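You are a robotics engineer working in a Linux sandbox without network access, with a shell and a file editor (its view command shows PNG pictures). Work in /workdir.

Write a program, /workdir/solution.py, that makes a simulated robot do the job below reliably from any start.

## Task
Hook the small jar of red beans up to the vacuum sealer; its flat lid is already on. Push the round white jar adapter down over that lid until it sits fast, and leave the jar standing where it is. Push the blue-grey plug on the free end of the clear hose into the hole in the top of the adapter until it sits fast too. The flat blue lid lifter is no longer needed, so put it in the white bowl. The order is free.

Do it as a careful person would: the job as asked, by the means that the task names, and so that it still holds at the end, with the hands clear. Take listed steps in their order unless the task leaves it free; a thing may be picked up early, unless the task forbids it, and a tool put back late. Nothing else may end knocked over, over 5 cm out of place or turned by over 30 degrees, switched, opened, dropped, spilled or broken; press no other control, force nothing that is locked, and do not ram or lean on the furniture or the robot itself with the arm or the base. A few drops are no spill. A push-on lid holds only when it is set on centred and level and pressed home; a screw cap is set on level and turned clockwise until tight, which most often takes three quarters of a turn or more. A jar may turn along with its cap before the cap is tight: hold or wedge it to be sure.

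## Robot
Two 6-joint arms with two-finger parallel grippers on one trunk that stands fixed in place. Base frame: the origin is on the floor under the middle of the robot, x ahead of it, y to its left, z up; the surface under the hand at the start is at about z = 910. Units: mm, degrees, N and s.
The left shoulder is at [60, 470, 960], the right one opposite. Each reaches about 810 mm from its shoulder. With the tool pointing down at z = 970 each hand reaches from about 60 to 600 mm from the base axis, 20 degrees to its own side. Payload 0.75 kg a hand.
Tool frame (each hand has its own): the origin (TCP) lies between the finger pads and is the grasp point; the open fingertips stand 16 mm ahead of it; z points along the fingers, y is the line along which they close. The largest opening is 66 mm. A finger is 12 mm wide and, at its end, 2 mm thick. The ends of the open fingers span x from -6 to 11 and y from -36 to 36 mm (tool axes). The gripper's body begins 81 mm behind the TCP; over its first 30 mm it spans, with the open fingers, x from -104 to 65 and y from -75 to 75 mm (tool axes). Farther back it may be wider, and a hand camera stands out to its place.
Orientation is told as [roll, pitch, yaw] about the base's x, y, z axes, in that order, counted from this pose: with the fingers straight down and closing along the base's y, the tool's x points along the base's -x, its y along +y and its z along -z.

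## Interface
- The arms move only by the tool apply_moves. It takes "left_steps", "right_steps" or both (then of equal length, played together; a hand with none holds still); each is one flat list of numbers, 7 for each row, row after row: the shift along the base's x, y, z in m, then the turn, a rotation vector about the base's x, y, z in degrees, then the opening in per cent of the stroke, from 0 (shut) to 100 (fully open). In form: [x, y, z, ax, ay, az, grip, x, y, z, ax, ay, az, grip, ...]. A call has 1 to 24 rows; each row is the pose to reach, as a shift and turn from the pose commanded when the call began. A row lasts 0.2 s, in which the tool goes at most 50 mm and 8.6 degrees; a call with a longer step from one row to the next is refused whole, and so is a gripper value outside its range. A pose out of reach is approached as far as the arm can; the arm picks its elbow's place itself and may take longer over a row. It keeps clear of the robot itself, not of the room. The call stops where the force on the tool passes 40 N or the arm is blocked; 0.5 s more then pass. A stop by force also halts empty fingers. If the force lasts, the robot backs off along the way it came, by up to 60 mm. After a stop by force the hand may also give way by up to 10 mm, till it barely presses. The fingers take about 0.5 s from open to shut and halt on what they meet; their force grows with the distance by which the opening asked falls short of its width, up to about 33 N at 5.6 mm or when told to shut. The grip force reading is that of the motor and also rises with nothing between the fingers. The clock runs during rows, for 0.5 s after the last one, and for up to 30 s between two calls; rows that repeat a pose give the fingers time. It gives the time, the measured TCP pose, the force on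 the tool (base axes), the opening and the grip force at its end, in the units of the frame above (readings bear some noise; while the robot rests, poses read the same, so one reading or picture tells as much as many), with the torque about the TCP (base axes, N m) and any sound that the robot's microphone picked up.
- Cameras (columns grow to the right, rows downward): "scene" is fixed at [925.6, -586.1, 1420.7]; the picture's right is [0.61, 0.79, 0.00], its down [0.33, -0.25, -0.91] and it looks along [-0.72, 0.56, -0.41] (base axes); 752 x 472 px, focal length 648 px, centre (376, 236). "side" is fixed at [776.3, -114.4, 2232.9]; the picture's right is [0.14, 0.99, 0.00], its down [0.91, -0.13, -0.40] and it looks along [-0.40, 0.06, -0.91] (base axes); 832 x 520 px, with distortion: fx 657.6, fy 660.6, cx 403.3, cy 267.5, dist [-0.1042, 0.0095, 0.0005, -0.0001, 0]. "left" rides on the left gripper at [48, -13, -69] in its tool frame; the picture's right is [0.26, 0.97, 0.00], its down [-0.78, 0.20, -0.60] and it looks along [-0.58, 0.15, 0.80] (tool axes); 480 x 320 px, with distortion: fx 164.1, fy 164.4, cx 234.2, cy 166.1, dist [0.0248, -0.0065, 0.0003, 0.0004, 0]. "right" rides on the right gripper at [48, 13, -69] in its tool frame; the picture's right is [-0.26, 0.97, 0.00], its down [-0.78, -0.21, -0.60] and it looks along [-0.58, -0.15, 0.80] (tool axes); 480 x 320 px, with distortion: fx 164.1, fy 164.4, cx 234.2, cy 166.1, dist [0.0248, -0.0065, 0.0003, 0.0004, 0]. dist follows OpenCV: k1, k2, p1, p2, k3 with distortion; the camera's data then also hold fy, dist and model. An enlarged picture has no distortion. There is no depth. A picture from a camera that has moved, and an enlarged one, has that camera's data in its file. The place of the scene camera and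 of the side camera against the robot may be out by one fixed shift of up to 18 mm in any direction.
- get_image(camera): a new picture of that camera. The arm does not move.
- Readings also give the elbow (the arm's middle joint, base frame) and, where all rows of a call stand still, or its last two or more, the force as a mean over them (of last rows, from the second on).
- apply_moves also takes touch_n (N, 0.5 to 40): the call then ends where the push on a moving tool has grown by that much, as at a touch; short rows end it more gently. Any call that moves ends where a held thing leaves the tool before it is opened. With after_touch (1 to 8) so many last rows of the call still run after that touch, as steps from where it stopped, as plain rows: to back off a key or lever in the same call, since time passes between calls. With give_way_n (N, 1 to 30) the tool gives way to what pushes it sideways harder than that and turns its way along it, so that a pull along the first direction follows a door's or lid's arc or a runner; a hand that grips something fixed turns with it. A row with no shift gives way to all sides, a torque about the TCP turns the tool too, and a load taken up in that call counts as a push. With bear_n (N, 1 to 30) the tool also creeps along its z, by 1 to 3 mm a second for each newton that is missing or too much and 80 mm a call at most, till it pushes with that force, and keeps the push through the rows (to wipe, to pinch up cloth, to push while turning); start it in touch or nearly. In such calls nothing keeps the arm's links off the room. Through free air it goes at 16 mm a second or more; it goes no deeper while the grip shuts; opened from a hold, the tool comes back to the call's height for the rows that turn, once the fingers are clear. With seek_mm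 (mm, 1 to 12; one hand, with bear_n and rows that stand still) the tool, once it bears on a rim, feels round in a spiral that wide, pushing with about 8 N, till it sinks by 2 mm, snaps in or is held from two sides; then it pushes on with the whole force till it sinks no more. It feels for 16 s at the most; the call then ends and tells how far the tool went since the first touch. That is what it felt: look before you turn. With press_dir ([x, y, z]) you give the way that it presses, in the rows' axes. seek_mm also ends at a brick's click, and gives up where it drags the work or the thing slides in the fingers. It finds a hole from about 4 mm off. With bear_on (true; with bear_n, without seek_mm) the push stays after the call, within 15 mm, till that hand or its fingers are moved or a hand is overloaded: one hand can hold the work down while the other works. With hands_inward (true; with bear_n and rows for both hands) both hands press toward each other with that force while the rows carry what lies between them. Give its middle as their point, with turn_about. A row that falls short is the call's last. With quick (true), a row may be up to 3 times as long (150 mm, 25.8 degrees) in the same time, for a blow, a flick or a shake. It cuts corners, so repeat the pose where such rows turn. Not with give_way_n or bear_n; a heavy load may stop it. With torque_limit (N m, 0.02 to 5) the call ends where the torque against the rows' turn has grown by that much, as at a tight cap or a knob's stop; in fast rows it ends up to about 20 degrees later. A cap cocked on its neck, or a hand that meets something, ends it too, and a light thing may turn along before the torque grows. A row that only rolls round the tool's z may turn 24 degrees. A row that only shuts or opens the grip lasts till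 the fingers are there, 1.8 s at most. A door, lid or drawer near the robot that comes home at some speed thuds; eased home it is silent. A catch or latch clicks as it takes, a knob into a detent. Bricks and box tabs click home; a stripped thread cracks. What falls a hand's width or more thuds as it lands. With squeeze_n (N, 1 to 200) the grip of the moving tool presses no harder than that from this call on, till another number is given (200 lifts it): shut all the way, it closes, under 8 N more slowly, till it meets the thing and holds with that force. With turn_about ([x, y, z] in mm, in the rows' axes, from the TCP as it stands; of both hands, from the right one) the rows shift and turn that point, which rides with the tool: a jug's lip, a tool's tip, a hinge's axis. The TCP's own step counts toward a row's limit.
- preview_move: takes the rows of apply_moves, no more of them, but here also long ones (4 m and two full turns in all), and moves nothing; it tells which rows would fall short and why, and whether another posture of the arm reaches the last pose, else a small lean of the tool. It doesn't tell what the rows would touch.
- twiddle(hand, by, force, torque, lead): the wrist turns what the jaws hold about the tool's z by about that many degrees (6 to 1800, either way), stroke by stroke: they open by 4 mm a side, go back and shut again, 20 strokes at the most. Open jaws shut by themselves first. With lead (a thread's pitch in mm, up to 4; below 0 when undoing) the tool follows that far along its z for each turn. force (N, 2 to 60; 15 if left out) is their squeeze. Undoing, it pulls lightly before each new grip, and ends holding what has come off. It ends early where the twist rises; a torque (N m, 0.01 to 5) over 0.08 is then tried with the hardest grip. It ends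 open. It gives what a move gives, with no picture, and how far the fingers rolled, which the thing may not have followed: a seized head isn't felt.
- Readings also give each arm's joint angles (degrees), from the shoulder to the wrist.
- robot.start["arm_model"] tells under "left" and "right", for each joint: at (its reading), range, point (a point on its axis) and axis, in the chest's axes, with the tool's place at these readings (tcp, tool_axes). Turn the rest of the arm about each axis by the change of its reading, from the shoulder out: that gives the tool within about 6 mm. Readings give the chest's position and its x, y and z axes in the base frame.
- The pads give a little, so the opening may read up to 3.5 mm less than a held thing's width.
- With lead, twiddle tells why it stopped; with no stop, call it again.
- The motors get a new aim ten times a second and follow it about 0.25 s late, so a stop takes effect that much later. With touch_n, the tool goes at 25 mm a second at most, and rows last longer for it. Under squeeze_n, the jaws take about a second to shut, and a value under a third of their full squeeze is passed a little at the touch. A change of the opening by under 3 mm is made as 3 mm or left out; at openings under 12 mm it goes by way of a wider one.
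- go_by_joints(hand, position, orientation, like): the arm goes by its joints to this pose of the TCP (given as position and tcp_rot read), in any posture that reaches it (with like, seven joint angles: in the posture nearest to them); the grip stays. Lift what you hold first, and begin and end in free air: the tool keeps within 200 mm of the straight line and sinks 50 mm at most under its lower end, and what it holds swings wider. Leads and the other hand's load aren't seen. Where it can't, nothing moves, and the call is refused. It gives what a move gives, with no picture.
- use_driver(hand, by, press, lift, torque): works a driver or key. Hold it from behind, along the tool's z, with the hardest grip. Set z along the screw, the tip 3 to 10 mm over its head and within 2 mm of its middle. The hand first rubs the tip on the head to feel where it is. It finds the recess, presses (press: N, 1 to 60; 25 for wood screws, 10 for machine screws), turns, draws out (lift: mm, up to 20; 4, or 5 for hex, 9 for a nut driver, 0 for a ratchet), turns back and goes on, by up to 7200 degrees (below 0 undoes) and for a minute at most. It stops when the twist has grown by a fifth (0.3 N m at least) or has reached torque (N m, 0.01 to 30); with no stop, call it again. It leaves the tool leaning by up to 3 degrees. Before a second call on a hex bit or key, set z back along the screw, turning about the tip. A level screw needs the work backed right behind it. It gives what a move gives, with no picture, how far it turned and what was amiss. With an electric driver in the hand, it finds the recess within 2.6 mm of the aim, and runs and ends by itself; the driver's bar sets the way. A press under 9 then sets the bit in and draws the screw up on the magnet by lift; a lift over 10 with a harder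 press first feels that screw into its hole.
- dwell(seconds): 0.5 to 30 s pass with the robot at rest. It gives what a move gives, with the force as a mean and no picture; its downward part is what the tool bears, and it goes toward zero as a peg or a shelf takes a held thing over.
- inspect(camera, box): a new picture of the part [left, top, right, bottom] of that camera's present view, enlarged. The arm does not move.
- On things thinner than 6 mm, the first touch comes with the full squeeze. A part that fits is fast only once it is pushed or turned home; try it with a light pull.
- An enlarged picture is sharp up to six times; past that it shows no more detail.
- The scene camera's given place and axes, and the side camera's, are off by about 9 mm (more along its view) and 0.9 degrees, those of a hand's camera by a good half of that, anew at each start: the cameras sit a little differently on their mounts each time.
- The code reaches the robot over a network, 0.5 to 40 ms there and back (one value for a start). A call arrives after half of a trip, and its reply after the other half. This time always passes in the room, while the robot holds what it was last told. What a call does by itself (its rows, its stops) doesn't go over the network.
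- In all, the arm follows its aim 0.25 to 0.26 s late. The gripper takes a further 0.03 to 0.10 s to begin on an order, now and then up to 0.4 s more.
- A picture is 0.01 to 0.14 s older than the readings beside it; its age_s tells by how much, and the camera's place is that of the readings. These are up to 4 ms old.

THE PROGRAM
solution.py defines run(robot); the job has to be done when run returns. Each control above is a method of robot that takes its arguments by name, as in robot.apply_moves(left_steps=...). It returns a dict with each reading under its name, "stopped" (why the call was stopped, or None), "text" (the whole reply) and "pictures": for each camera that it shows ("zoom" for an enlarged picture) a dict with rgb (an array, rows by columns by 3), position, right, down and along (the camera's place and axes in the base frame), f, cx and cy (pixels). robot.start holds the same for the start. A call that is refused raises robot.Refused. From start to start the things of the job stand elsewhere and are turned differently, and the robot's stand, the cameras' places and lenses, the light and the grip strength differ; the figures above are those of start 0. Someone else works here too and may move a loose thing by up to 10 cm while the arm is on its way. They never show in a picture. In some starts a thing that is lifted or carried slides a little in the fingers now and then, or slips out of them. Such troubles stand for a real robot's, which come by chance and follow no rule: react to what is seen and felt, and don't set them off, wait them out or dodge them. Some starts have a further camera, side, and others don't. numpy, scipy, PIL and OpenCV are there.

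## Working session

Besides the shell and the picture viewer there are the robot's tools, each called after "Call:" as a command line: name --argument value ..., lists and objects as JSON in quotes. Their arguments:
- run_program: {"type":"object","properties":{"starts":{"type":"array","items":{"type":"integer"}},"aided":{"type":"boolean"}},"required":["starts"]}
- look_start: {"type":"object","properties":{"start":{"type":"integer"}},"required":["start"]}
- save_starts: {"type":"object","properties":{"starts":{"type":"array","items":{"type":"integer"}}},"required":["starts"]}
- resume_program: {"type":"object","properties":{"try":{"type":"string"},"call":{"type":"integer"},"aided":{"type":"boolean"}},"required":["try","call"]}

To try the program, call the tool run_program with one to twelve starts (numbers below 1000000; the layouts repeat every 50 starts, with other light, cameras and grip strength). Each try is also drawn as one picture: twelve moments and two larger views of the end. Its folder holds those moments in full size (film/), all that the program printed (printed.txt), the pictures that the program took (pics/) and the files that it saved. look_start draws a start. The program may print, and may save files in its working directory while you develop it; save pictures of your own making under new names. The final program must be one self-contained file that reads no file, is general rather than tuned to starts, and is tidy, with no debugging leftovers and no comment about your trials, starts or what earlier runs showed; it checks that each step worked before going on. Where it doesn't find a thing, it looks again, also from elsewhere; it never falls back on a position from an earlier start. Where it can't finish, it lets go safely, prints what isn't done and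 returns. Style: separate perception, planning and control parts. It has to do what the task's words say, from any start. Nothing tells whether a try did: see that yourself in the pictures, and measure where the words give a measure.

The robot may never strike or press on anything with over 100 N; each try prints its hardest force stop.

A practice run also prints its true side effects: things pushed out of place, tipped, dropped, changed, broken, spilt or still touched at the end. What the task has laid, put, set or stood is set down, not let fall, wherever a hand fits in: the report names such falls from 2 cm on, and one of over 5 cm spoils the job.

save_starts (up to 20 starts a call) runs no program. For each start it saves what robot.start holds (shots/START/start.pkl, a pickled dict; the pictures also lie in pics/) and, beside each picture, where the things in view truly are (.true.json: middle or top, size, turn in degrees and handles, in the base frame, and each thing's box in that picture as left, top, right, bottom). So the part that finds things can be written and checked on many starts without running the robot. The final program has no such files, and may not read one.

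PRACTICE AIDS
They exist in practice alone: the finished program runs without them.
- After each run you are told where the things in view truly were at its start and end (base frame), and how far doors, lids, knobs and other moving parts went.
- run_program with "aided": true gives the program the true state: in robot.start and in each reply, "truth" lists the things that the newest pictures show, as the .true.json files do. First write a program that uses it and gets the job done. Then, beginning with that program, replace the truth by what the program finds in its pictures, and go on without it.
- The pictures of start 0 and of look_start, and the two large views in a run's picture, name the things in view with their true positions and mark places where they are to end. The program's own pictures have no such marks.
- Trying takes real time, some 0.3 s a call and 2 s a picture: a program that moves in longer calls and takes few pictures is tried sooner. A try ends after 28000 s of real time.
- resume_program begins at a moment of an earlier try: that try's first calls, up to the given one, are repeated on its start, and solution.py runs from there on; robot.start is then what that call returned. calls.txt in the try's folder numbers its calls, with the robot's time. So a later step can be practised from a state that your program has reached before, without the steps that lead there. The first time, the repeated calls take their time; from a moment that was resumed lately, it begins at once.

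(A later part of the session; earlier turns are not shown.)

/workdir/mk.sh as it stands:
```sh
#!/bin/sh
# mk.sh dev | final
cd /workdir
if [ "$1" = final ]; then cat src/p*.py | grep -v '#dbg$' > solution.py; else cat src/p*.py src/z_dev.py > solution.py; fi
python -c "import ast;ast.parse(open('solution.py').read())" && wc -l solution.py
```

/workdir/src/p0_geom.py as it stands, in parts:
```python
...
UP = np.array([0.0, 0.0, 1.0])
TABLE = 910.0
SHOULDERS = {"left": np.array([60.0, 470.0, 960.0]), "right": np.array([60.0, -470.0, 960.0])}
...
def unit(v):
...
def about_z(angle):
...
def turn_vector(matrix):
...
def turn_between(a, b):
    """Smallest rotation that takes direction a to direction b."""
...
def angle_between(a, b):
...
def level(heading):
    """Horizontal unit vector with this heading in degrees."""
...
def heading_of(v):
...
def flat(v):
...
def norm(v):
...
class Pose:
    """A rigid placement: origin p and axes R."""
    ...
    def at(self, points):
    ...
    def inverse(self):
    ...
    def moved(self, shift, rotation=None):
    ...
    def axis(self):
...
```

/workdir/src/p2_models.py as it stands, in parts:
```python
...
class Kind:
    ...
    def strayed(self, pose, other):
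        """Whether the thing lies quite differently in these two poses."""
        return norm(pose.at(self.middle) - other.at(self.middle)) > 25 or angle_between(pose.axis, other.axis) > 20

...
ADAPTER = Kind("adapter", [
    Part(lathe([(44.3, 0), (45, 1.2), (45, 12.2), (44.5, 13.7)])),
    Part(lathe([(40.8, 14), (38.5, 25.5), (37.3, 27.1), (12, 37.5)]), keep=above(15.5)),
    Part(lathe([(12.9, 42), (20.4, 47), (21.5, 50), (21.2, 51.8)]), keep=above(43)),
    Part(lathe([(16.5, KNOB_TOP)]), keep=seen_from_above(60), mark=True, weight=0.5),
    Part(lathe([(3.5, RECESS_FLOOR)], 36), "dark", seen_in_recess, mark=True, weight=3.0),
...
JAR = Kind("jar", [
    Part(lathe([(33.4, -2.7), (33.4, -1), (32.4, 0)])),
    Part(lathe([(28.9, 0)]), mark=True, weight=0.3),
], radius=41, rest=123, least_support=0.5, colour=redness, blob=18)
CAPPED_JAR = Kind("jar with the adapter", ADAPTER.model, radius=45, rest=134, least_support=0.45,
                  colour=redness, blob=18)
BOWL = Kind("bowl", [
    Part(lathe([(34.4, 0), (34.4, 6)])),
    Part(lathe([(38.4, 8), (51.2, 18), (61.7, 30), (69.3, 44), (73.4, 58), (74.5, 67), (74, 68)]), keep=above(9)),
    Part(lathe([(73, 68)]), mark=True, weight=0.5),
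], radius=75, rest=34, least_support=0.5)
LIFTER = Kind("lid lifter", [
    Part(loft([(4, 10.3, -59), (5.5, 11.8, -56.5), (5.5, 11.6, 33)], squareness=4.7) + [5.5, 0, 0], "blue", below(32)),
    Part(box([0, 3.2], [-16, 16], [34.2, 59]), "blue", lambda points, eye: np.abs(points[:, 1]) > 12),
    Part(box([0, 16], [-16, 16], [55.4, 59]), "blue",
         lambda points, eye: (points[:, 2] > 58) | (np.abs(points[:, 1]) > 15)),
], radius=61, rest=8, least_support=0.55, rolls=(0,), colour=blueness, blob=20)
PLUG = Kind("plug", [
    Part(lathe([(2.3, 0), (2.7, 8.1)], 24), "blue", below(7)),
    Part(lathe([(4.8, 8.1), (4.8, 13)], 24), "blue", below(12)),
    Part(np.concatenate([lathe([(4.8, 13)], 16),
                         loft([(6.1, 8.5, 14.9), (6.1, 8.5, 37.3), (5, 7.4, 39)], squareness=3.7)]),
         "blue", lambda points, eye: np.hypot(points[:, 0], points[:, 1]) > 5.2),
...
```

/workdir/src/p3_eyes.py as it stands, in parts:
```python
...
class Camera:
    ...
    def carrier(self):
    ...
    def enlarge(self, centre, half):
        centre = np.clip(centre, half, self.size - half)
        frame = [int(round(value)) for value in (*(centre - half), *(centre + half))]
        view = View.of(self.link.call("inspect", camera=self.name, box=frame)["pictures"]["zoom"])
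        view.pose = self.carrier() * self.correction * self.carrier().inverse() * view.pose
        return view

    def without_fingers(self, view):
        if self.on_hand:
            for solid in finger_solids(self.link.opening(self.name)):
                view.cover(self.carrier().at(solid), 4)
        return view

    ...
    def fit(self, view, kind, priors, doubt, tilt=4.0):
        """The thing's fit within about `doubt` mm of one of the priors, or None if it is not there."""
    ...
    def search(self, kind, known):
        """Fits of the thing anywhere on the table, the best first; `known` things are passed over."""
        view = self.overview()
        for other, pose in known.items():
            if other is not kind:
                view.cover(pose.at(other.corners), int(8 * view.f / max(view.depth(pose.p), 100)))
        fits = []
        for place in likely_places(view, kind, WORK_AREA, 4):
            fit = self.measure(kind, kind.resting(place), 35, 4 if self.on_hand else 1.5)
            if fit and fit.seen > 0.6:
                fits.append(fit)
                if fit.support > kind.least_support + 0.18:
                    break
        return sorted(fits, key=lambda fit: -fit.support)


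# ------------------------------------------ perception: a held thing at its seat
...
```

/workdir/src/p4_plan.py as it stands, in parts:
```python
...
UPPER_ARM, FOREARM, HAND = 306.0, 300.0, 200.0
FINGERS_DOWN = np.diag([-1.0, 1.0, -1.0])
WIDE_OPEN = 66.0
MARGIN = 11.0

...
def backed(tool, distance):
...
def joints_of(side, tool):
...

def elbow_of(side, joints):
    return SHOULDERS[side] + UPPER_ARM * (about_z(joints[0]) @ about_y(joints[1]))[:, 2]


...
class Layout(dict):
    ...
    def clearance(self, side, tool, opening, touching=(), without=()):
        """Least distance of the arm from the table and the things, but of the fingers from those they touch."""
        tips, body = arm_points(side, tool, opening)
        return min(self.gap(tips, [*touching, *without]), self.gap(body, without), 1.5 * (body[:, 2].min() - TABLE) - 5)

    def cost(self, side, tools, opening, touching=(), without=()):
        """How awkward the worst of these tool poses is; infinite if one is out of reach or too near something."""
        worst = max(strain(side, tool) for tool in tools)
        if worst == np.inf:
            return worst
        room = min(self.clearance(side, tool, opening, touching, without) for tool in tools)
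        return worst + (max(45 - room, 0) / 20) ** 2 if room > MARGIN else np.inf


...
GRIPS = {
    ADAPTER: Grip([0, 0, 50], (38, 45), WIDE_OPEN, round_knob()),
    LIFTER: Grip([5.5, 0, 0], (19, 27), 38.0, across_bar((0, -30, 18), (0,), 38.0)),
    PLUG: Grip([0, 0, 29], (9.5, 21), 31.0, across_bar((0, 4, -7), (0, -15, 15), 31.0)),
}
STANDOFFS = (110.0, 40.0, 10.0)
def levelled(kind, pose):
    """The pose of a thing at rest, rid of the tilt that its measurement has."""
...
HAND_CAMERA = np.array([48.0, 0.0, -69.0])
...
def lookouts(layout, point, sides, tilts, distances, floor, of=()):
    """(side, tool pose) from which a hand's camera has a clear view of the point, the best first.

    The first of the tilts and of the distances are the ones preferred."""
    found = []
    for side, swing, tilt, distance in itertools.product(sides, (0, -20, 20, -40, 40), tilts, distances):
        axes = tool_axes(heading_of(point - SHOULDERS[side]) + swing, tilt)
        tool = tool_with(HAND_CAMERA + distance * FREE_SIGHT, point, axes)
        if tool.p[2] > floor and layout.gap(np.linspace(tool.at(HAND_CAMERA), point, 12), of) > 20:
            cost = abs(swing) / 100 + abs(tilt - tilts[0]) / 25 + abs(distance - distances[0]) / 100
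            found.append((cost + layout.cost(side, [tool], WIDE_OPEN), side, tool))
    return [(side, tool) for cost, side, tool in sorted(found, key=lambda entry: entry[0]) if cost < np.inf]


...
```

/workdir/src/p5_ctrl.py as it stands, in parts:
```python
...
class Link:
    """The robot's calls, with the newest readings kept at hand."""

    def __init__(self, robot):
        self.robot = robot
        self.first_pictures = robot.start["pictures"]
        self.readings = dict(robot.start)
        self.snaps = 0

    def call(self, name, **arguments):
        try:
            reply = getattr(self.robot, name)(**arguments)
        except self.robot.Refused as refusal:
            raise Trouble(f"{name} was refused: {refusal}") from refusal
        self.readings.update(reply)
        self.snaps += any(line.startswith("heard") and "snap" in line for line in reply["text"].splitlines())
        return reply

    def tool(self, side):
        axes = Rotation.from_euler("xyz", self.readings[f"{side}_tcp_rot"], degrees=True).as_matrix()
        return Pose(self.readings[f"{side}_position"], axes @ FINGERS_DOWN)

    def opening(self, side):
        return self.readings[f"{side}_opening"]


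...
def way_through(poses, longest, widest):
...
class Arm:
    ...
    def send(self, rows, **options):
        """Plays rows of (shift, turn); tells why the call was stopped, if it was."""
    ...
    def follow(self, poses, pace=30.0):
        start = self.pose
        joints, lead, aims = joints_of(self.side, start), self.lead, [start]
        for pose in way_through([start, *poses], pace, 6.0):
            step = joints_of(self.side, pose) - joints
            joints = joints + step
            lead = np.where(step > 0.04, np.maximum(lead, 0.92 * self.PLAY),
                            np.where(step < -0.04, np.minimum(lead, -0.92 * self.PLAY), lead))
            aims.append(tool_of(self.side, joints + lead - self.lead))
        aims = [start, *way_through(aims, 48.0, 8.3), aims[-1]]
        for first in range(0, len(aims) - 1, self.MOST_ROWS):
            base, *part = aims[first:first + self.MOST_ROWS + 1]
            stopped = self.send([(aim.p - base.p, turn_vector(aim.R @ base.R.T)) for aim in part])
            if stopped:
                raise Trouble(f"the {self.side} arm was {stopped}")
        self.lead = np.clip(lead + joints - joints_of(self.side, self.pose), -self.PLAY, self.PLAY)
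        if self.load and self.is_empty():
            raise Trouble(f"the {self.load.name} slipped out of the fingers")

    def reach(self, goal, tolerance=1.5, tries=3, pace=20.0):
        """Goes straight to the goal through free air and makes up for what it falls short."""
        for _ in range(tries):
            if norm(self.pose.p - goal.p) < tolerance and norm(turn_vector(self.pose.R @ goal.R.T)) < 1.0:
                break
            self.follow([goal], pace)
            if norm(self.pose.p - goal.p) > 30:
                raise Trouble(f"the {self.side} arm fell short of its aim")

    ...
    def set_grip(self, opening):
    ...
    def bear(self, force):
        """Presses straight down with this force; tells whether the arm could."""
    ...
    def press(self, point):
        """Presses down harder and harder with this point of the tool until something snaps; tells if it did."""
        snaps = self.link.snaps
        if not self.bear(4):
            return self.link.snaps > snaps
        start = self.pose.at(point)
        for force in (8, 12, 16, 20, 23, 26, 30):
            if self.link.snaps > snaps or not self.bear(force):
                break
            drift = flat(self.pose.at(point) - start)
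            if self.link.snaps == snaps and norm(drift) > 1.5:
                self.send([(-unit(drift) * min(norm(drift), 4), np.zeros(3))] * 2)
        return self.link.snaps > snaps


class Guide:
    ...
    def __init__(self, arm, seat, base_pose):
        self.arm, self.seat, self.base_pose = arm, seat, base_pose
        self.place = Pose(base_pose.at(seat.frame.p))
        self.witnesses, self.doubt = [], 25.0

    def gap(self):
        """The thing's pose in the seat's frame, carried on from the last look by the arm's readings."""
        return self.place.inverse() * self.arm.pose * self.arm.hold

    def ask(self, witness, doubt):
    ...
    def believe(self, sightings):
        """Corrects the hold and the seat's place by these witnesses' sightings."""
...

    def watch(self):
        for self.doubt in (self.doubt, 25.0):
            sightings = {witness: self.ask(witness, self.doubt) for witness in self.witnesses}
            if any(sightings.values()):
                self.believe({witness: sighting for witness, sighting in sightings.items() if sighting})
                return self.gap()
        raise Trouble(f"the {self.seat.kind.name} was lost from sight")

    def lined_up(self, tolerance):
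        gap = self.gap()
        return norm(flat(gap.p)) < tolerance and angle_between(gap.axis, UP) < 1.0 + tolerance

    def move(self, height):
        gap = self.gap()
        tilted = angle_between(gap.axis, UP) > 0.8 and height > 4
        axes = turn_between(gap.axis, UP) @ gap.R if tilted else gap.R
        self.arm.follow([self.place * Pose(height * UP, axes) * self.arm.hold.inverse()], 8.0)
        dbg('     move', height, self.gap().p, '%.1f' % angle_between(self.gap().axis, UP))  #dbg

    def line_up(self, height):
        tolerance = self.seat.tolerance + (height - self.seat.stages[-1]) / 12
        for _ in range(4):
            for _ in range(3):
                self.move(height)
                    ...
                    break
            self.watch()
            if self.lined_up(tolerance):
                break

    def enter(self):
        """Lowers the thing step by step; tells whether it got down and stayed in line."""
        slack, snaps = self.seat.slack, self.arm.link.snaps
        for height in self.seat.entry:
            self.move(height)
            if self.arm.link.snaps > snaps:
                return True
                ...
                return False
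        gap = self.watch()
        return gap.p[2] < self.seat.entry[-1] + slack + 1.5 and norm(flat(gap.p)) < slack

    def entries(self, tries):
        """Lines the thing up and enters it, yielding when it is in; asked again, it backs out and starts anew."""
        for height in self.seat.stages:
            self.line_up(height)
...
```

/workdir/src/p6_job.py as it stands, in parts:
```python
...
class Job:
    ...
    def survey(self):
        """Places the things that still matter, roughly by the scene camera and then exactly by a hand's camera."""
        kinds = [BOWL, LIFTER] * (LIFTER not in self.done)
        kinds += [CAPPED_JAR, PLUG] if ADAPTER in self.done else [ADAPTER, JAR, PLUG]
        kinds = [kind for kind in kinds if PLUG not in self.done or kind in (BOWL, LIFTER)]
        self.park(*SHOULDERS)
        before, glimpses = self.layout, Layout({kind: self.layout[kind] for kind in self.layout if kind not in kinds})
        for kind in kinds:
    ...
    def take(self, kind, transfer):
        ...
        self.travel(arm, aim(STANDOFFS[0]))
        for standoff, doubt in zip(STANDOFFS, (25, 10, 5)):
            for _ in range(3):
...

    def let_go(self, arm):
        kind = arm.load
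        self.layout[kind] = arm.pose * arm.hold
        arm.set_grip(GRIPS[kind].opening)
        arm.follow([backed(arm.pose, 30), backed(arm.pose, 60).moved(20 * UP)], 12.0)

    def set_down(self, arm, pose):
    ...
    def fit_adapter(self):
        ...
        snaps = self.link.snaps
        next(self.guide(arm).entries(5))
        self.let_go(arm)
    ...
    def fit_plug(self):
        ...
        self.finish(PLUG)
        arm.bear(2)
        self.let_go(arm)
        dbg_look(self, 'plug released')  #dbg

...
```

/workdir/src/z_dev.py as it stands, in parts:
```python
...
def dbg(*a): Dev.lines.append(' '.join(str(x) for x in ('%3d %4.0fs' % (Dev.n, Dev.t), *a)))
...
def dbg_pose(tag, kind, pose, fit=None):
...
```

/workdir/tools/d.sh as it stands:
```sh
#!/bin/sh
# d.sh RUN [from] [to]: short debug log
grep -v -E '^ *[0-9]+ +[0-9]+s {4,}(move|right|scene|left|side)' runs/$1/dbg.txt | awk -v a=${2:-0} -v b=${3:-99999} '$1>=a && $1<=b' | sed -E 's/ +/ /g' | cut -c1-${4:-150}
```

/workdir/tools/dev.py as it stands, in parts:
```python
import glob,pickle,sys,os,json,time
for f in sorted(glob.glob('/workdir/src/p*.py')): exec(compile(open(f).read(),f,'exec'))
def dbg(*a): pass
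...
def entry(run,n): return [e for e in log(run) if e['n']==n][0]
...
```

```bash
cd /workdir && cat >> tools/dev.py <<'E'
def sub(path, old, new, count=1):
    s=open(path).read(); assert old in s, (path, old[:70]); open(path,'w').write(s.replace(old,new,count))
E
cat > tools/ed.py <<'E'
import os; os.chdir('/workdir')
def sub(path, old, new, count=1):
    path={'0':'src/p0_geom.py','1':'src/p1_fit.py','2':'src/p2_models.py','3':'src/p3_eyes.py','4':'src/p4_plan.py','5':'src/p5_ctrl.py','6':'src/p6_job.py','z':'src/z_dev.py'}.get(path,path)
    s=open(path).read(); assert old in s, (path, old[:70]); open(path,'w').write(s.replace(old,new,count))
E
python - <<'E'
exec(open('/workdir/tools/ed.py').read())
sub('5','''        self.snaps = 0
''','''        self.snaps = 0
        self.slants_seen = {side: [] for side in SHOULDERS}
        self.slants = {side: np.zeros(3) for side in SHOULDERS}
''')
sub('5','''    """The robot's calls, with the newest readings kept at hand."""
''','''    """The robot's calls, with the newest readings kept at hand.

    A hand truly stands at a slant to its reading, which stays about the same in the plane of its arm."""
''')
sub('5','''    def tool(self, side):
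        axes = Rotation.from_euler("xyz", self.readings[f"{side}_tcp_rot"], degrees=True).as_matrix()
        return Pose(self.readings[f"{side}_position"], axes @ FINGERS_DOWN)
''','''    def reading(self, side):
        axes = Rotation.from_euler("xyz", self.readings[f"{side}_tcp_rot"], degrees=True).as_matrix()
        return Pose(self.readings[f"{side}_position"], axes @ FINGERS_DOWN)

    def tool(self, side):
        read = self.reading(side)
        return read.moved(0, arm_plane(side, read) @ self.slants[side])

    def as_read(self, side, tool):
        read = tool
        for _ in range(4):
            read = tool.moved(0, -arm_plane(side, read) @ self.slants[side])
        return read

    def level_by(self, side, axis):
        """Learns the hand's slant from an upright thing that its camera sees with this axis."""
        rest = turn_vector(turn_between(axis, UP)) @ arm_plane(side, self.reading(side))
        self.slants_seen[side].append(self.slants[side] + rest)
        self.slants[side] = np.median(self.slants_seen[side], axis=0)
        dbg('slant', side, self.slants[side])  #dbg
''')
sub('5','''        start = self.pose
        joints, lead, aims = joints_of(self.side, start), self.lead, [start]
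        for pose in way_through([start, *poses], pace, 6.0):
''','''        start = self.link.reading(self.side)
        joints, lead, aims = joints_of(self.side, start), self.lead, [start]
        for pose in way_through([start, *(self.link.as_read(self.side, pose) for pose in poses)], pace, 6.0):
''')
sub('5','lead + joints - joints_of(self.side, self.pose), -self.PLAY','lead + joints - joints_of(self.side, self.link.reading(self.side)), -self.PLAY')
sub('5','''            drift = flat(self.pose.at(point) - start)
            if self.link.snaps == snaps and norm(drift) > 1.5:
                self.send([(-unit(drift) * min(norm(drift), 4), np.zeros(3))] * 2)
        return self.link.snaps > snaps
''','''        return self.link.snaps > snaps

    def ease_sideways(self, drift):
        """Takes back a sideways push, which would drag the work or stop the press early."""
        shift = 0.15 * flat(self.link.readings[f"{self.side}_ft_force"]) - flat(drift)
        if norm(shift) > 1.5:
            self.send([(unit(shift) * min(norm(shift), 3), np.zeros(3))] * 2)
            dbg('ease', shift, self.link.readings[self.side + '_ft_force'])  #dbg
''')
sub('5','''            if self.link.snaps > snaps or not self.bear(force):
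                break
''','''            if self.link.snaps > snaps:
                break
            self.ease_sideways(self.pose.at(point) - start)
            if not self.bear(force):
                break
''')
sub('4','''def elbow_of(''','''def arm_plane(side, tool):
    return about_z(heading_of(backed(tool, HAND).p - SHOULDERS[side]))


def elbow_of(''')
sub('3','''        view.pose = self.carrier() * self.correction * self.carrier().inverse() * view.pose
''','''        if self.on_hand:
            view.pose = self.carrier() * self.correction * self.link.reading(self.name).inverse() * view.pose
''')
sub('6','''            if fit and fit.seen > 0.6:
                self.layout[kind] = levelled(kind, fit.pose)
                dbg_pose('check ' + side, kind, fit.pose, fit)  #dbg
''','''            if fit and fit.seen > 0.6:
                from_hand = self.link.tool(side).inverse() * fit.pose
                if not kind.long and fit.support > 0.6:
                    self.link.level_by(side, fit.pose.axis)
                self.layout[kind] = levelled(kind, self.link.tool(side) * from_hand)
                dbg_pose('check ' + side, kind, self.link.tool(side) * from_hand, fit)  #dbg
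''')
sub('6','''        kinds = [BOWL, LIFTER] * (LIFTER not in self.done)
        kinds += [CAPPED_JAR, PLUG] if ADAPTER in self.done else [ADAPTER, JAR, PLUG]
        kinds = [kind for kind in kinds if PLUG not in self.done or kind in (BOWL, LIFTER)]
''','''        served = {BOWL: LIFTER, ADAPTER: ADAPTER, JAR: ADAPTER, CAPPED_JAR: PLUG, LIFTER: LIFTER, PLUG: PLUG}
        kinds = [kind for kind, step in served.items()
                 if step not in self.done and (kind is not CAPPED_JAR or ADAPTER in self.done)]
''')
sub('6','zip(STANDOFFS, (25, 10, 5))','zip(STANDOFFS, (30, 10, 5))')
sub('2','other.at(self.middle)) > 25 or','other.at(self.middle)) > 32 or')
sub('4','MARGIN = 11.0','MARGIN = 4.0')
sub('4','1.5 * (body[:, 2].min() - TABLE) - 5)','1.5 * (body[:, 2].min() - TABLE) - 10)')
sub('4','''        return worst + (max(45 - room, 0) / 20) ** 2 if room > MARGIN else np.inf''','''        return worst + (max(45 - room, 0) / 20) ** 2 + (max(17 - room, 0) / 4) ** 2 if room > MARGIN else np.inf''')
sub('4','''        if tool.p[2] > floor and layout.gap(np.linspace(tool.at(HAND_CAMERA), point, 12), of) > 20:
            cost = abs(swing) / 100 + abs(tilt - tilts[0]) / 25 + abs(distance - distances[0]) / 100
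''','''        if tool.p[2] > floor:
            blocked = layout.gap(np.linspace(tool.at(HAND_CAMERA), point, 12), of) < 20
            cost = 3 * blocked + abs(swing) / 100 + abs(tilt - tilts[0]) / 25 + abs(distance - distances[0]) / 100
''')
sub('4',"has a clear view of the point, the best first","has a view of the point, the best first")
# retries with offsets
sub('5','''        self.witnesses, self.doubt = [], 25.0

    def gap(self):
        """The thing's pose in the seat's frame, carried on from the last look by the arm's readings."""
        return self.place.inverse() * self.arm.pose * self.arm.hold
''','''        self.witnesses, self.doubt, self.aim = [], 25.0, np.zeros(3)

    def gap(self):
        """The thing's pose in the seat's frame, carried on from the last look by the arm's readings."""
        return self.place.inverse() * self.arm.pose * self.arm.hold

    def off_aim(self):
        return norm(flat(self.gap().p - self.aim))
''')
sub('5','''        gap = self.gap()
        return norm(flat(gap.p)) < tolerance and angle_between(gap.axis, UP) < 1.0 + tolerance
''','''        return self.off_aim() < tolerance and angle_between(self.gap().axis, UP) < 1.0 + tolerance
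''')
sub('5','Pose(height * UP, axes)','Pose(self.aim + height * UP, axes)')
sub('5','''        gap = self.watch()
        return gap.p[2] < self.seat.entry[-1] + slack + 1.5 and norm(flat(gap.p)) < slack

    def entries(self, tries):
        """Lines the thing up and enters it, yielding when it is in; asked again, it backs out and starts anew."""
''','''        self.watch()
        return self.gap().p[2] < self.seat.entry[-1] + slack + 1.5 and self.off_aim() < slack

    def entries(self):
        """Lines the thing up and enters it, yielding when it is in.

        If it catches, or more is asked for, it backs out and tries again, a little to one side after another."""
''')
sub('5','''        for _ in range(tries):
            if self.enter():
                yield
''','''        for heading in (None, 90, 270, 0, 180, 45, 225, None):
            if self.enter():
                yield
            self.aim = np.zeros(3) if heading is None else 0.9 * level(heading)
''')
sub('5','''    def watch(self):
        for self.doubt in (self.doubt, 25.0):
            sightings = {witness: self.ask(witness, self.doubt) for witness in self.witnesses}
            if any(sightings.values()):
                self.believe({witness: sighting for witness, sighting in sightings.items() if sighting})
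                return self.gap()
''','''    def watch(self):
        for _ in range(2):
            sightings = {witness: self.ask(witness, self.doubt) for witness in self.witnesses}
            if any(sightings.values()):
                self.believe({witness: sighting for witness, sighting in sightings.items() if sighting})
                return
            self.doubt = 25.0
''')
sub('6','.entries(5)','.entries()',2)
E
./mk.sh dev; for r in 018_start31 018_start2 018_start12; do echo $r; tools/d.sh $r | sed -n '/take plug/,$p' | grep -v -E 'glimpse|FIND|check' | cut -c1-130 | head -32; done
```

```text
1834 solution.py
018_start31
248 296s take plug left final True cost 1.3 [ -19. 24. 88. 0. 67. -119.]
252 307s standoff 110 plug [444. 345.4 906.4] err [ 2. 6.4 -9.6] head -81 pitch -8 roll 17 sup 0.88 seen 1.00
254 310s standoff 40 plug [443.4 339.8 914.5] err [ 1.4 0.8 -1.5] head -81 pitch -2 roll -1 sup 0.74 seen 1.00
257 312s standoff 40 plug [443.5 340.2 914.4] err [ 1.5 1.2 -1.6] head -81 pitch -2 roll -3 sup 0.81 seen 1.00
261 315s standoff 10 plug [442.8 338.9 914.8] err [ 0.8 -0.1 -1.2] head -81 pitch -2 roll 1 sup 0.71 seen 1.00
263 318s miss [-1.2 -0.1 -0.4]
264 319s width 16.2
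267 329s carried plug [ -9. 23. 91. -88. 99. -69.]
271 337s GAP [16.6 12.4 38.3] ax [0.2 0.7] true [16.9 12.7 39.8] tilt 1 F [-0.2, 0.0, 2.9] op 16.2
274 340s GAP [ 1.6 0.7 35.2] ax [ 1.1 -0.2] true [ 1.6 1.1 35.8] tilt 1 F [17.0, -1.8, -1.4] op 16.2
277 343s GAP [-0.3 0.1 14.6] ax [-0.1 -0.6] true [-1. 0.2 14.8] tilt 0 F [3.7, 0.6, 5.3] op 16.2
282 347s GAP [ 1.2 -0.2 4.9] ax [-0.3 -0.5] true [1.1 0.2 4.8] tilt 1 F [-11.4, 1.9, 0.0] op 16.2
285 349s GAP [0.1 0.2 4.3] ax [-0.2 -0.4] true [-0.9 1.1 4.8] tilt 1 F [14.7, -4.4, -2.9] op 16.2
291 354s GAP [ 0.5 -0.6 -0.4] ax [-1.4 0.4] true [-0.5 -0.1 -0.2] tilt 2 F [4.3, -0.3, 7.0] op 16.2
292 357s bear 4 [ 368.6 206.8 1085.7] [3.6, 0.2, 9.2] snaps 1 None ja[375 202 971] t0 ad[ 375 202 1044] t0 pl[ 374 202 1084] t2 li
293 360s bear 8 [ 368.8 206.9 1085.3] [-0.1, 1.4, 12.3] snaps 1 None ja[375 202 971] t0 ad[ 375 202 1044] t0 pl[ 375 202 1083] t3 
294 362s bear 12 [ 368.8 207. 1084.2] [3.5, 0.6, 16.0] snaps 1 None ja[375 202 971] t0 ad[ 375 202 1044] t0 pl[ 374 202 1082] t3 l
295 365s bear 16 [ 368.7 207. 1083.3] [-0.2, 1.9, 21.0] snaps 1 None ja[375 202 971] t0 ad[ 375 201 1044] t0 pl[ 375 202 1081] t4 
296 368s >> heard: snap
296 368s bear 20 [ 368.6 207.1 1079.4] [-1.1, 2.6, 26.3] snaps 2 None ja[375 202 971] t0 ad[ 375 201 1044] t0 pl[ 375 202 1077] t4
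297 370s bear 2 [ 369.1 207. 1079.1] [-3.8, 1.2, 9.3] snaps 2 None ja[375 202 971] t0 ad[ 375 202 1044] t0 pl[ 375 202 1077] t3 li
300 373s plug released ja[374 200 971] t0 ad[ 374 200 1044] t0 pl[ 374 201 1077] t2 li[ 443 -229 956] t1 bo[ 442 -229 944] t0
300 373s TROUBLE the bowl was not found
361 439s TROUBLE the bowl was not found
415 488s TROUBLE the bowl was not found
417 493s END cpu 119
018_start2
278 372s take plug left final True cost 1.0 [ -23. 27. 85. 9. 74. -124.]
283 385s standoff 110 plug [444. 342.5 917.1] err [2. 3.5 1.1] head -82 pitch -2 roll 1 sup 0.85 seen 1.00
287 390s standoff 40 plug [443.1 340.6 915.2] err [ 1.1 1.6 -0.8] head -83 pitch -4 roll -3 sup 0.76 seen 1.00
289 391s standoff 10 plug [442.8 338.8 916. ] err [ 0.8 -0.2 -0. ] head -83 pitch -3 roll -1 sup 0.71 seen 1.00
291 393s miss [ 1. -0.3 0.6]
292 394s width 16.2
295 404s carried plug [ -9. 4. 107. -82. 86. -72.]
299 412s GAP [15.3 16.3 39.3] ax [ 2.9 -5.6] true [16. 16.9 39.9] tilt 6 F [-1.3, 0.6, 2.5] op 16.2
302 415s GAP [ 4. 0.4 35.6] ax [-0.9 -0.6] true [ 3.3 0.2 36.8] tilt 1 F [15.2, -0.3, -1.6] op 16.2
305 418s GAP [ 2. -0.5 35. ] ax [-0.2 0.3] true [ 2.1 -0.1 35.8] tilt 1 F [14.8, -3.0, -0.9] op 16.2
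309 421s GAP [-0.2 -0.6 12.3] ax [-0.3 0.1] true [-0.9 -0. 12.8] tilt 1 F [1.7, -0.5, 6.3] op 16.2
312 423s GAP [ 0.3 -0.2 4.9] ax [-0.2 0.5] true [ 0.1 -0.2 5.8] tilt 1 F [1.4, -2.8, 5.4] op 16.2
318 428s GAP [ 0. 0.1 -0.3] ax [-0.4 0.5] true [ 0.1 -0.2 0.8] tilt 1 F [0.4, 0.1, 9.2] op 16.2
319 431s bear 4 [ 313.5 214. 1086.9] [-1.1, 0.6, 8.9] snaps 1 None ja[321 208 971] t0 ad[ 321 208 1044] t0 pl[ 321 208 1084] t1 li
320 434s bear 8 [ 313.7 214. 1086.4] [-1.3, 0.8, 13.9] snaps 1 None ja[321 208 971] t0 ad[ 322 208 1045] t0 pl[ 322 208 1083] t2 l
321 436s bear 12 [ 313.5 214.1 1085.9] [-1.0, 1.5, 18.2] snaps 1 None ja[321 208 971] t0 ad[ 322 208 1045] t0 pl[ 322 208 1083] t3
322 439s bear 16 [ 313.8 214. 1084.8] [-2.8, 2.7, 22.8] snaps 1 None ja[322 208 971] t0 ad[ 322 207 1045] t0 pl[ 322 208 1082] t3 
323 441s bear 20 [ 313.6 214.1 1084. ] [-4.0, 2.3, 28.0] snaps 1 None ja[322 208 971] t0 ad[ 322 207 1045] t1 pl[ 322 208 1081] t4
324 444s >> heard: snap
324 444s bear 23 [ 313.7 214.1 1080.3] [-5.9, 3.7, 33.0] snaps 2 None ja[322 208 971] t0 ad[ 322 207 1045] t0 pl[ 322 208 1077] t4
325 446s bear 2 [ 314.1 214. 1079.9] [0.9, 0.6, 9.7] snaps 2 None ja[322 208 971] t0 ad[ 322 208 1044] t0 pl[ 322 208 1077] t2 li[
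328 450s plug released ja[321 207 971] t0 ad[ 321 207 1044] t0 pl[ 321 207 1077] t3 li[ 306 -169 956] t3 bo[ 307 -170 944] t0
328 450s TROUBLE the bowl was not found
381 509s TROUBLE the bowl was not found
429 556s TROUBLE the bowl was not found
432 563s END cpu 138
018_start12
284 389s take plug left final True cost 2.4 [-24. 48. 50. -9. 77. 58.]
288 396s standoff 110 plug [541.7 240.2 916.8] err [-0.3 1.2 0.8] head -81 pitch -3 roll 3 sup 0.94 seen 1.00
292 400s standoff 40 plug [541.4 240. 917.6] err [-0.6 1. 1.6] head -81 pitch -3 roll 1 sup 0.82 seen 1.00
296 404s standoff 10 plug [541.2 239.7 917. ] err [-0.8 0.7 1. ] head -81 pitch -2 roll 1 sup 0.75 seen 1.00
298 406s miss [-1.9 1.1 -0.9]
299 407s width 16.1
302 417s carried plug [-17. 41. 67. -98. 102. 103.]
306 424s GAP [ 7.7 -0.9 44. ] ax [2.7 0.9] true [ 7.1 -1.3 44.8] tilt 3 F [-0.1, -0.3, 2.4] op 16.1
310 428s GAP [ 0.1 -0.1 31.4] ax [ 0.6 -0.2] true [-0.2 0.1 32.8] tilt 1 F [-0.8, 2.1, -8.5] op 16.1
314 432s GAP [-0.4 -0.7 13.9] ax [ 0. -0.7] true [-1. -0.7 14.8] tilt 1 F [-5.7, 1.1, 2.0] op 16.1
319 436s GAP [0.2 0.6 3.1] ax [ 0.3 -0.6] true [-0.1 1.2 3.8] tilt 0 F [-18.1, 4.9, 0.3] op 16.1
325 441s GAP [ 0. 0. -0.9] ax [-0.3 0.3] true [ 0.1 -0.1 -0.2] tilt 1 F [5.6, 0.2, 7.1] op 16.1
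326 444s bear 4 [ 428.1 150.9 1092.3] [6.0, -1.0, 9.1] snaps 1 None ja[426 143 971] t0 ad[ 426 143 1044] t0 pl[ 426 143 1084] t1 l
327 447s bear 8 [ 427.9 151.2 1091.9] [4.4, -0.2, 13.3] snaps 1 None ja[426 143 971] t0 ad[ 426 143 1044] t0 pl[ 426 143 1083] t2 
328 450s bear 12 [ 427.6 151.6 1090.6] [7.4, -0.8, 15.9] snaps 1 None ja[426 143 971] t0 ad[ 426 143 1044] t0 pl[ 426 144 1082] t3
329 452s bear 16 [ 427.6 151.8 1089.4] [5.6, 0.0, 19.5] snaps 1 None ja[426 143 971] t0 ad[ 426 143 1044] t0 pl[ 425 144 1081] t3 
330 454s >> heard: snap
330 454s bear 20 [ 427.7 151.9 1085.5] [4.4, 0.6, 23.9] snaps 2 None ja[426 143 971] t0 ad[ 426 143 1044] t0 pl[ 426 144 1077] t4 
331 457s bear 2 [ 428.4 151.4 1085.8] [-6.0, 2.9, 7.5] snaps 2 None ja[426 143 971] t0 ad[ 426 143 1044] t0 pl[ 426 143 1077] t2 l
334 461s plug released ja[427 140 972] t2 ad[ 429 139 1045] t2 pl[ 430 139 1078] t3 li[ 461 -274 956] t3 bo[ 462 -275 944] t0
334 461s TROUBLE the bowl was not found
386 522s TROUBLE the bowl was not found
432 567s TROUBLE the bowl was not found
434 571s END cpu 119
```

```bash
cd /workdir && python - <<'E'
exec(open('/workdir/tools/ed.py').read())
sub('6','''    def let_go(self, arm):
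        kind = arm.load
        self.layout[kind] = arm.pose * arm.hold
        arm.set_grip(GRIPS[kind].opening)
        arm.follow([backed(arm.pose, 30), backed(arm.pose, 60).moved(20 * UP)], 12.0)
''','''    def let_go(self, arm, wider=0):
        """Opens the fingers and draws them back, rising all the way."""
        if arm.load not in self.done:
            self.layout[arm.load] = arm.pose * arm.hold
        arm.set_grip(GRIPS[arm.load].opening + wider)
        away = flat(-arm.pose.axis) + max(-arm.pose.axis[2], 0.4) * UP
        arm.follow([arm.pose.moved(30 * away), arm.pose.moved(60 * away + 20 * UP)], 12.0)
''')
sub('6','''        arm.bear(2)
        self.let_go(arm)
''','''        arm.bear(2)
        self.let_go(arm, wider=16)
''')
sub('5','self.witnesses, self.doubt, self.aim = [], 25.0, np.zeros(3)','self.witnesses, self.doubt, self.aim = [], 33.0, np.zeros(3)')
E
./mk.sh dev
```

```text
1836 solution.py
```

Call:
run_program --starts '[43,26,5,36]' --aided true

```text
start 43: the program ran to its end; ended at 296 s after 205 calls; force stops 0; side effects: none; picture: runs/019_start43/film.png
truly, at the start (base frame, mm): sealed bean jar middle [371.0, 316.0, 971.0], turned 6.0 degrees; jar sealer adapter middle [490.0, 155.0, 936.0], turned -39.0 degrees; lid lifter middle [337.0, 95.0, 919.0], turned 25.0 degrees; used dish top [318.0, -277.0, 918.0], turned 70.0 degrees; sealed bean jar lid middle [371.0, 316.0, 1032.0], turned -63.0 degrees; used dish middle [318.0, -277.0, 944.0], turned 70.0 degrees; grey hose plug middle [442.0, 339.0, 916.0], turned -78.0 degrees; spare jar lid middle [545.0, -385.0, 912.0], turned -50.0 degrees; empty pint jar middle [590.0, -600.0, 971.0], turned -80.0 degrees; clear hose middle [609.0, 290.0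, 956.0]; bent used jar lid middle [525.0, -678.0, 914.0], turned 110.0 degrees; top right unit drawer middle [457.0, -455.0, 781.0], slid to 0.0 (shut 0.0, open 475.0)
truly, at the end (base frame, mm): sealed bean jar middle [370.0, 316.0, 971.0], turned 6.0 degrees; jar sealer adapter middle [370.0, 316.0, 1044.0], turned -37.0 degrees; lid lifter middle [317.0, -279.0, 956.0], turned -3.0 degrees; used dish top [318.0, -277.0, 918.0], turned 70.0 degrees; grey hose plug middle [370.0, 316.0, 1077.0], turned 84.0 degrees; sealed bean jar lid middle [370.0, 316.0, 1032.0], turned -62.0 degrees; used dish middle [318.0, -277.0, 944.0], turned 70.0 degrees; clear hose middle [559.0, 305.0, 1068.0]; spare jar lid middle [545.0, -385.0, 912.0], turned -50.0 degrees; empty pint jar middle [590.0, -600.0, 971.0], turned -80.0 degrees; bent used jar lid middle [525.0, -678.0, 914.0], turned 110.0 degrees; screw band middle [685.0, 472.0, 919.0], turned -90.0 degrees
truly, parts that move: top right unit drawer slides from 0 (shut) to 475 (open) mm: 0 at the start, 0 to 0 on the way, 0 at the end; sealer lid turns from 0 (shut) to 100 (open) degrees: -0 at the start, -0 to -0 on the way, -0 at the end; vacuum button slides from 0 (shut) to 2 (open) mm: -0 at the start, -0 to -0 on the way, -0 at the end; sealer lock lever turns from 0 (shut) to 75 (open) degrees: 0 at the start, 0 to 0 on the way, -0 at the end; right middle cupboard door turns from 0 (shut) to 108 (open) degrees: 0 at the start, 0 to 0 on the way, 0 at the end; dehydrator timer dial turns from 0 (shut) to 270 (open) degrees: 0 at the start, 0 to 0 on the way, 0 at the end
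205  296s END cpu 35

start 26: the program ran to its end; ended at 444 s after 296 calls; force stops 1, the hardest at 46 N; side effects: none; picture: runs/019_start26/film.png
truly, at the start (base frame, mm): sealed bean jar middle [400.0, 4.0, 971.0], turned -106.0 degrees; jar sealer adapter middle [484.0, -134.0, 936.0], turned 178.0 degrees; lid lifter middle [308.0, -4.0, 919.0], turned -89.0 degrees; used dish top [307.0, -356.0, 918.0], turned -24.0 degrees; sealed bean jar lid middle [400.0, 4.0, 1032.0], turned -176.0 degrees; used dish middle [307.0, -356.0, 944.0], turned -24.0 degrees; grey hose plug middle [442.0, 239.0, 916.0], turned -78.0 degrees; clear hose middle [609.0, 190.0, 956.0]
truly, at the end (base frame, mm): sealed bean jar middle [399.0, 3.0, 971.0], turned -105.0 degrees; jar sealer adapter middle [399.0, 3.0, 1044.0], turned -167.0 degrees; lid lifter middle [306.0, -357.0, 956.0], turned -91.0 degrees; used dish top [308.0, -357.0, 918.0], turned -23.0 degrees; used dish middle [308.0, -357.0, 944.0], turned -23.0 degrees; spare jar lid middle [545.0, -485.0, 912.0], turned -50.0 degrees; empty pint jar middle [590.0, -700.0, 971.0], turned -80.0 degrees; dehydrator timer dial middle [661.0, 675.0, 1020.0], turned to 0.0 degrees (shut 0.0, open 270.0)
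truly, parts that move: dehydrator timer dial turns from 0 (shut) to 270 (open) degrees: 0 at the start, 0 to 0 on the way, 0 at the end; top right unit drawer slides from 0 (shut) to 475 (open) mm: 0 at the start, 0 to 0 on the way, 0 at the end; sealer lock lever turns from 0 (shut) to 75 (open) degrees: 0 at the start, 0 to 0 on the way, -0 at the end; sealer lid turns from 0 (shut) to 100 (open) degrees: -0 at the start, -0 to -0 on the way, -0 at the end; vacuum button slides from 0 (shut) to 2 (open) mm: -0 at the start, -0 to -0 on the way, -0 at the end; right middle cupboard door turns from 0 (shut) to 108 (open) degrees: 0 at the start, 0 to 0 on the way, 0 at the end; second right unit drawer slides from 0 (shut) to 475 (open) mm: 0 at the start, 0 to 0 on the way, 0 at the end; seal button slides from 0 (shut) to 2 (open) mm: -0 at the start, -0 to -0 on the way, -0 at the end
Trouble: the right arm was stopped in row 3 (right hand): the force on the tool passed its limit at 46 N (the readings are from after the stop); the commanded pose is now the measured one
296  444s END cpu 67

start 5: the program ran to its end; ended at 296 s after 198 calls; force stops 1, the hardest at 40 N; side effects: none; picture: runs/019_start5/film.png
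truly, at the start (base frame, mm): sealed bean jar middle [375.0, 210.0, 971.0], turned -28.0 degrees; jar sealer adapter middle [370.0, 73.0, 936.0], turned -85.0 degrees; lid lifter middle [264.0, -21.0, 919.0], turned 94.0 degrees; used dish top [483.0, -141.0, 918.0], turned 147.0 degrees; sealed bean jar lid middle [375.0, 210.0, 1032.0], turned -97.0 degrees; grey hose plug middle [442.0, 339.0, 916.0], turned -78.0 degrees; spare jar lid middle [545.0, -385.0, 912.0], turned -50.0 degrees; empty pint jar middle [590.0, -600.0, 971.0], turned -80.0 degrees; bent used jar lid middle [525.0, -678.0, 914.0], turned 110.0 degrees; clear hose middle [609.0, 290.0, 956.0]; top right unit drawer middle [457.0, -455.0, 781.0], slid to 0.0 (shut 0.0, open 475.0); used dish middle [483.0, -141.0, 944.0], turned 147.0 degrees
truly, at the end (base frame, mm): sealed bean jar middle [376.0, 210.0, 971.0], turned -28.0 degrees; jar sealer adapter middle [376.0, 210.0, 1044.0], turned -91.0 degrees; lid lifter middle [481.0, -144.0, 956.0], turned 58.0 degrees; used dish top [482.0, -143.0, 918.0], turned 148.0 degrees; grey hose plug middle [375.0, 209.0, 1078.0], turned 82.0 degrees; sealed bean jar lid middle [376.0, 210.0, 1032.0], turned -96.0 degrees; clear hose middle [560.0, 253.0, 1068.0]; spare jar lid middle [545.0, -385.0, 912.0], turned -50.0 degrees; empty pint jar middle [590.0, -600.0, 971.0], turned -80.0 degrees; bent used jar lid middle [525.0, -678.0, 914.0], turned 110.0 degrees; top right unit drawer middle [457.0, -455.0, 781.0], slid to 0.0 (shut 0.0, open 475.0); used dish middle [482.0, -143.0, 944.0], turned 148.0 degrees; screw band middle [685.0, 472.0, 919.0], turned -90.0 degrees
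truly, parts that move: top right unit drawer slides from 0 (shut) to 475 (open) mm: 0 at the start, 0 to 0 on the way, 0 at the end; sealer lock lever turns from 0 (shut) to 75 (open) degrees: 0 at the start, 0 to 0 on the way, -0 at the end; stop button slides from 0 (shut) to 2 (open) mm: -0 at the start, -0 to -0 on the way, -0 at the end; seal button slides from 0 (shut) to 2 (open) mm: -0 at the start, -0 to -0 on the way, -0 at the end; vacuum button slides from 0 (shut) to 2 (open) mm: -0 at the start, -0 to -0 on the way, -0 at the end; sealer lid turns from 0 (shut) to 100 (open) degrees: -0 at the start, -0 to -0 on the way, -0 at the end; right middle cupboard door turns from 0 (shut) to 108 (open) degrees: 0 at the start, 0 to 0 on the way, 0 at the end
198  296s END cpu 38

start 36: the program ran to its end; ended at 341 s after 253 calls; force stops 0; side effects: none; picture: runs/019_start36/film.png
truly, at the start (base frame, mm): sealed bean jar middle [500.0, 241.0, 971.0], turned 78.0 degrees; jar sealer adapter middle [485.0, 119.0, 936.0], turned -114.0 degrees; lid lifter middle [366.0, 83.0, 919.0], turned -115.0 degrees; used dish top [336.0, -140.0, 918.0], turned 94.0 degrees; sealed bean jar lid middle [500.0, 240.0, 1032.0], turned 8.0 degrees; grey hose plug middle [442.0, 339.0, 916.0], turned -84.0 degrees; spare jar lid middle [545.0, -385.0, 912.0], turned -50.0 degrees; empty pint jar middle [590.0, -600.0, 971.0], turned -80.0 degrees; clear hose middle [622.0, 313.0, 956.0]; bent used jar lid middle [525.0, -678.0, 914.0], turned 110.0 degrees; used dish middle [336.0, -140.0, 944.0], turned 94.0 degrees; top right unit drawer middle [457.0, -455.0, 781.0], slid to 0.0 (shut 0.0, open 475.0)
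truly, at the end (base frame, mm): sealed bean jar middle [497.0, 235.0, 971.0], turned 87.0 degrees; jar sealer adapter middle [497.0, 235.0, 1044.0], turned -107.0 degrees; lid lifter middle [335.0, -139.0, 956.0], turned -117.0 degrees; used dish top [335.0, -141.0, 918.0], turned 94.0 degrees; grey hose plug middle [497.0, 235.0, 1077.0], turned 84.0 degrees; sealed bean jar lid middle [497.0, 235.0, 1032.0], turned 19.0 degrees; spare jar lid middle [545.0, -385.0, 912.0], turned -50.0 degrees; empty pint jar middle [590.0, -600.0, 971.0], turned -80.0 degrees; bent used jar lid middle [525.0, -678.0, 914.0], turned 110.0 degrees; clear hose middle [634.0, 268.0, 1036.0]; used dish middle [335.0, -141.0, 944.0], turned 94.0 degrees; screw band middle [685.0, 472.0, 919.0], turned -90.0 degrees
truly, parts that move: top right unit drawer slides from 0 (shut) to 475 (open) mm: 0 at the start, 0 to 0 on the way, 0 at the end; sealer lid turns from 0 (shut) to 100 (open) degrees: -0 at the start, -0 to -0 on the way, -0 at the end; sealer lock lever turns from 0 (shut) to 75 (open) degrees: 0 at the start, 0 to 0 on the way, -0 at the end; vacuum button slides from 0 (shut) to 2 (open) mm: -0 at the start, -0 to -0 on the way, -0 at the end; dial turns from 0 (shut) to 355 (open) degrees: 0 at the start, 0 to 0 on the way, 0 at the end
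253  341s END cpu 43
```

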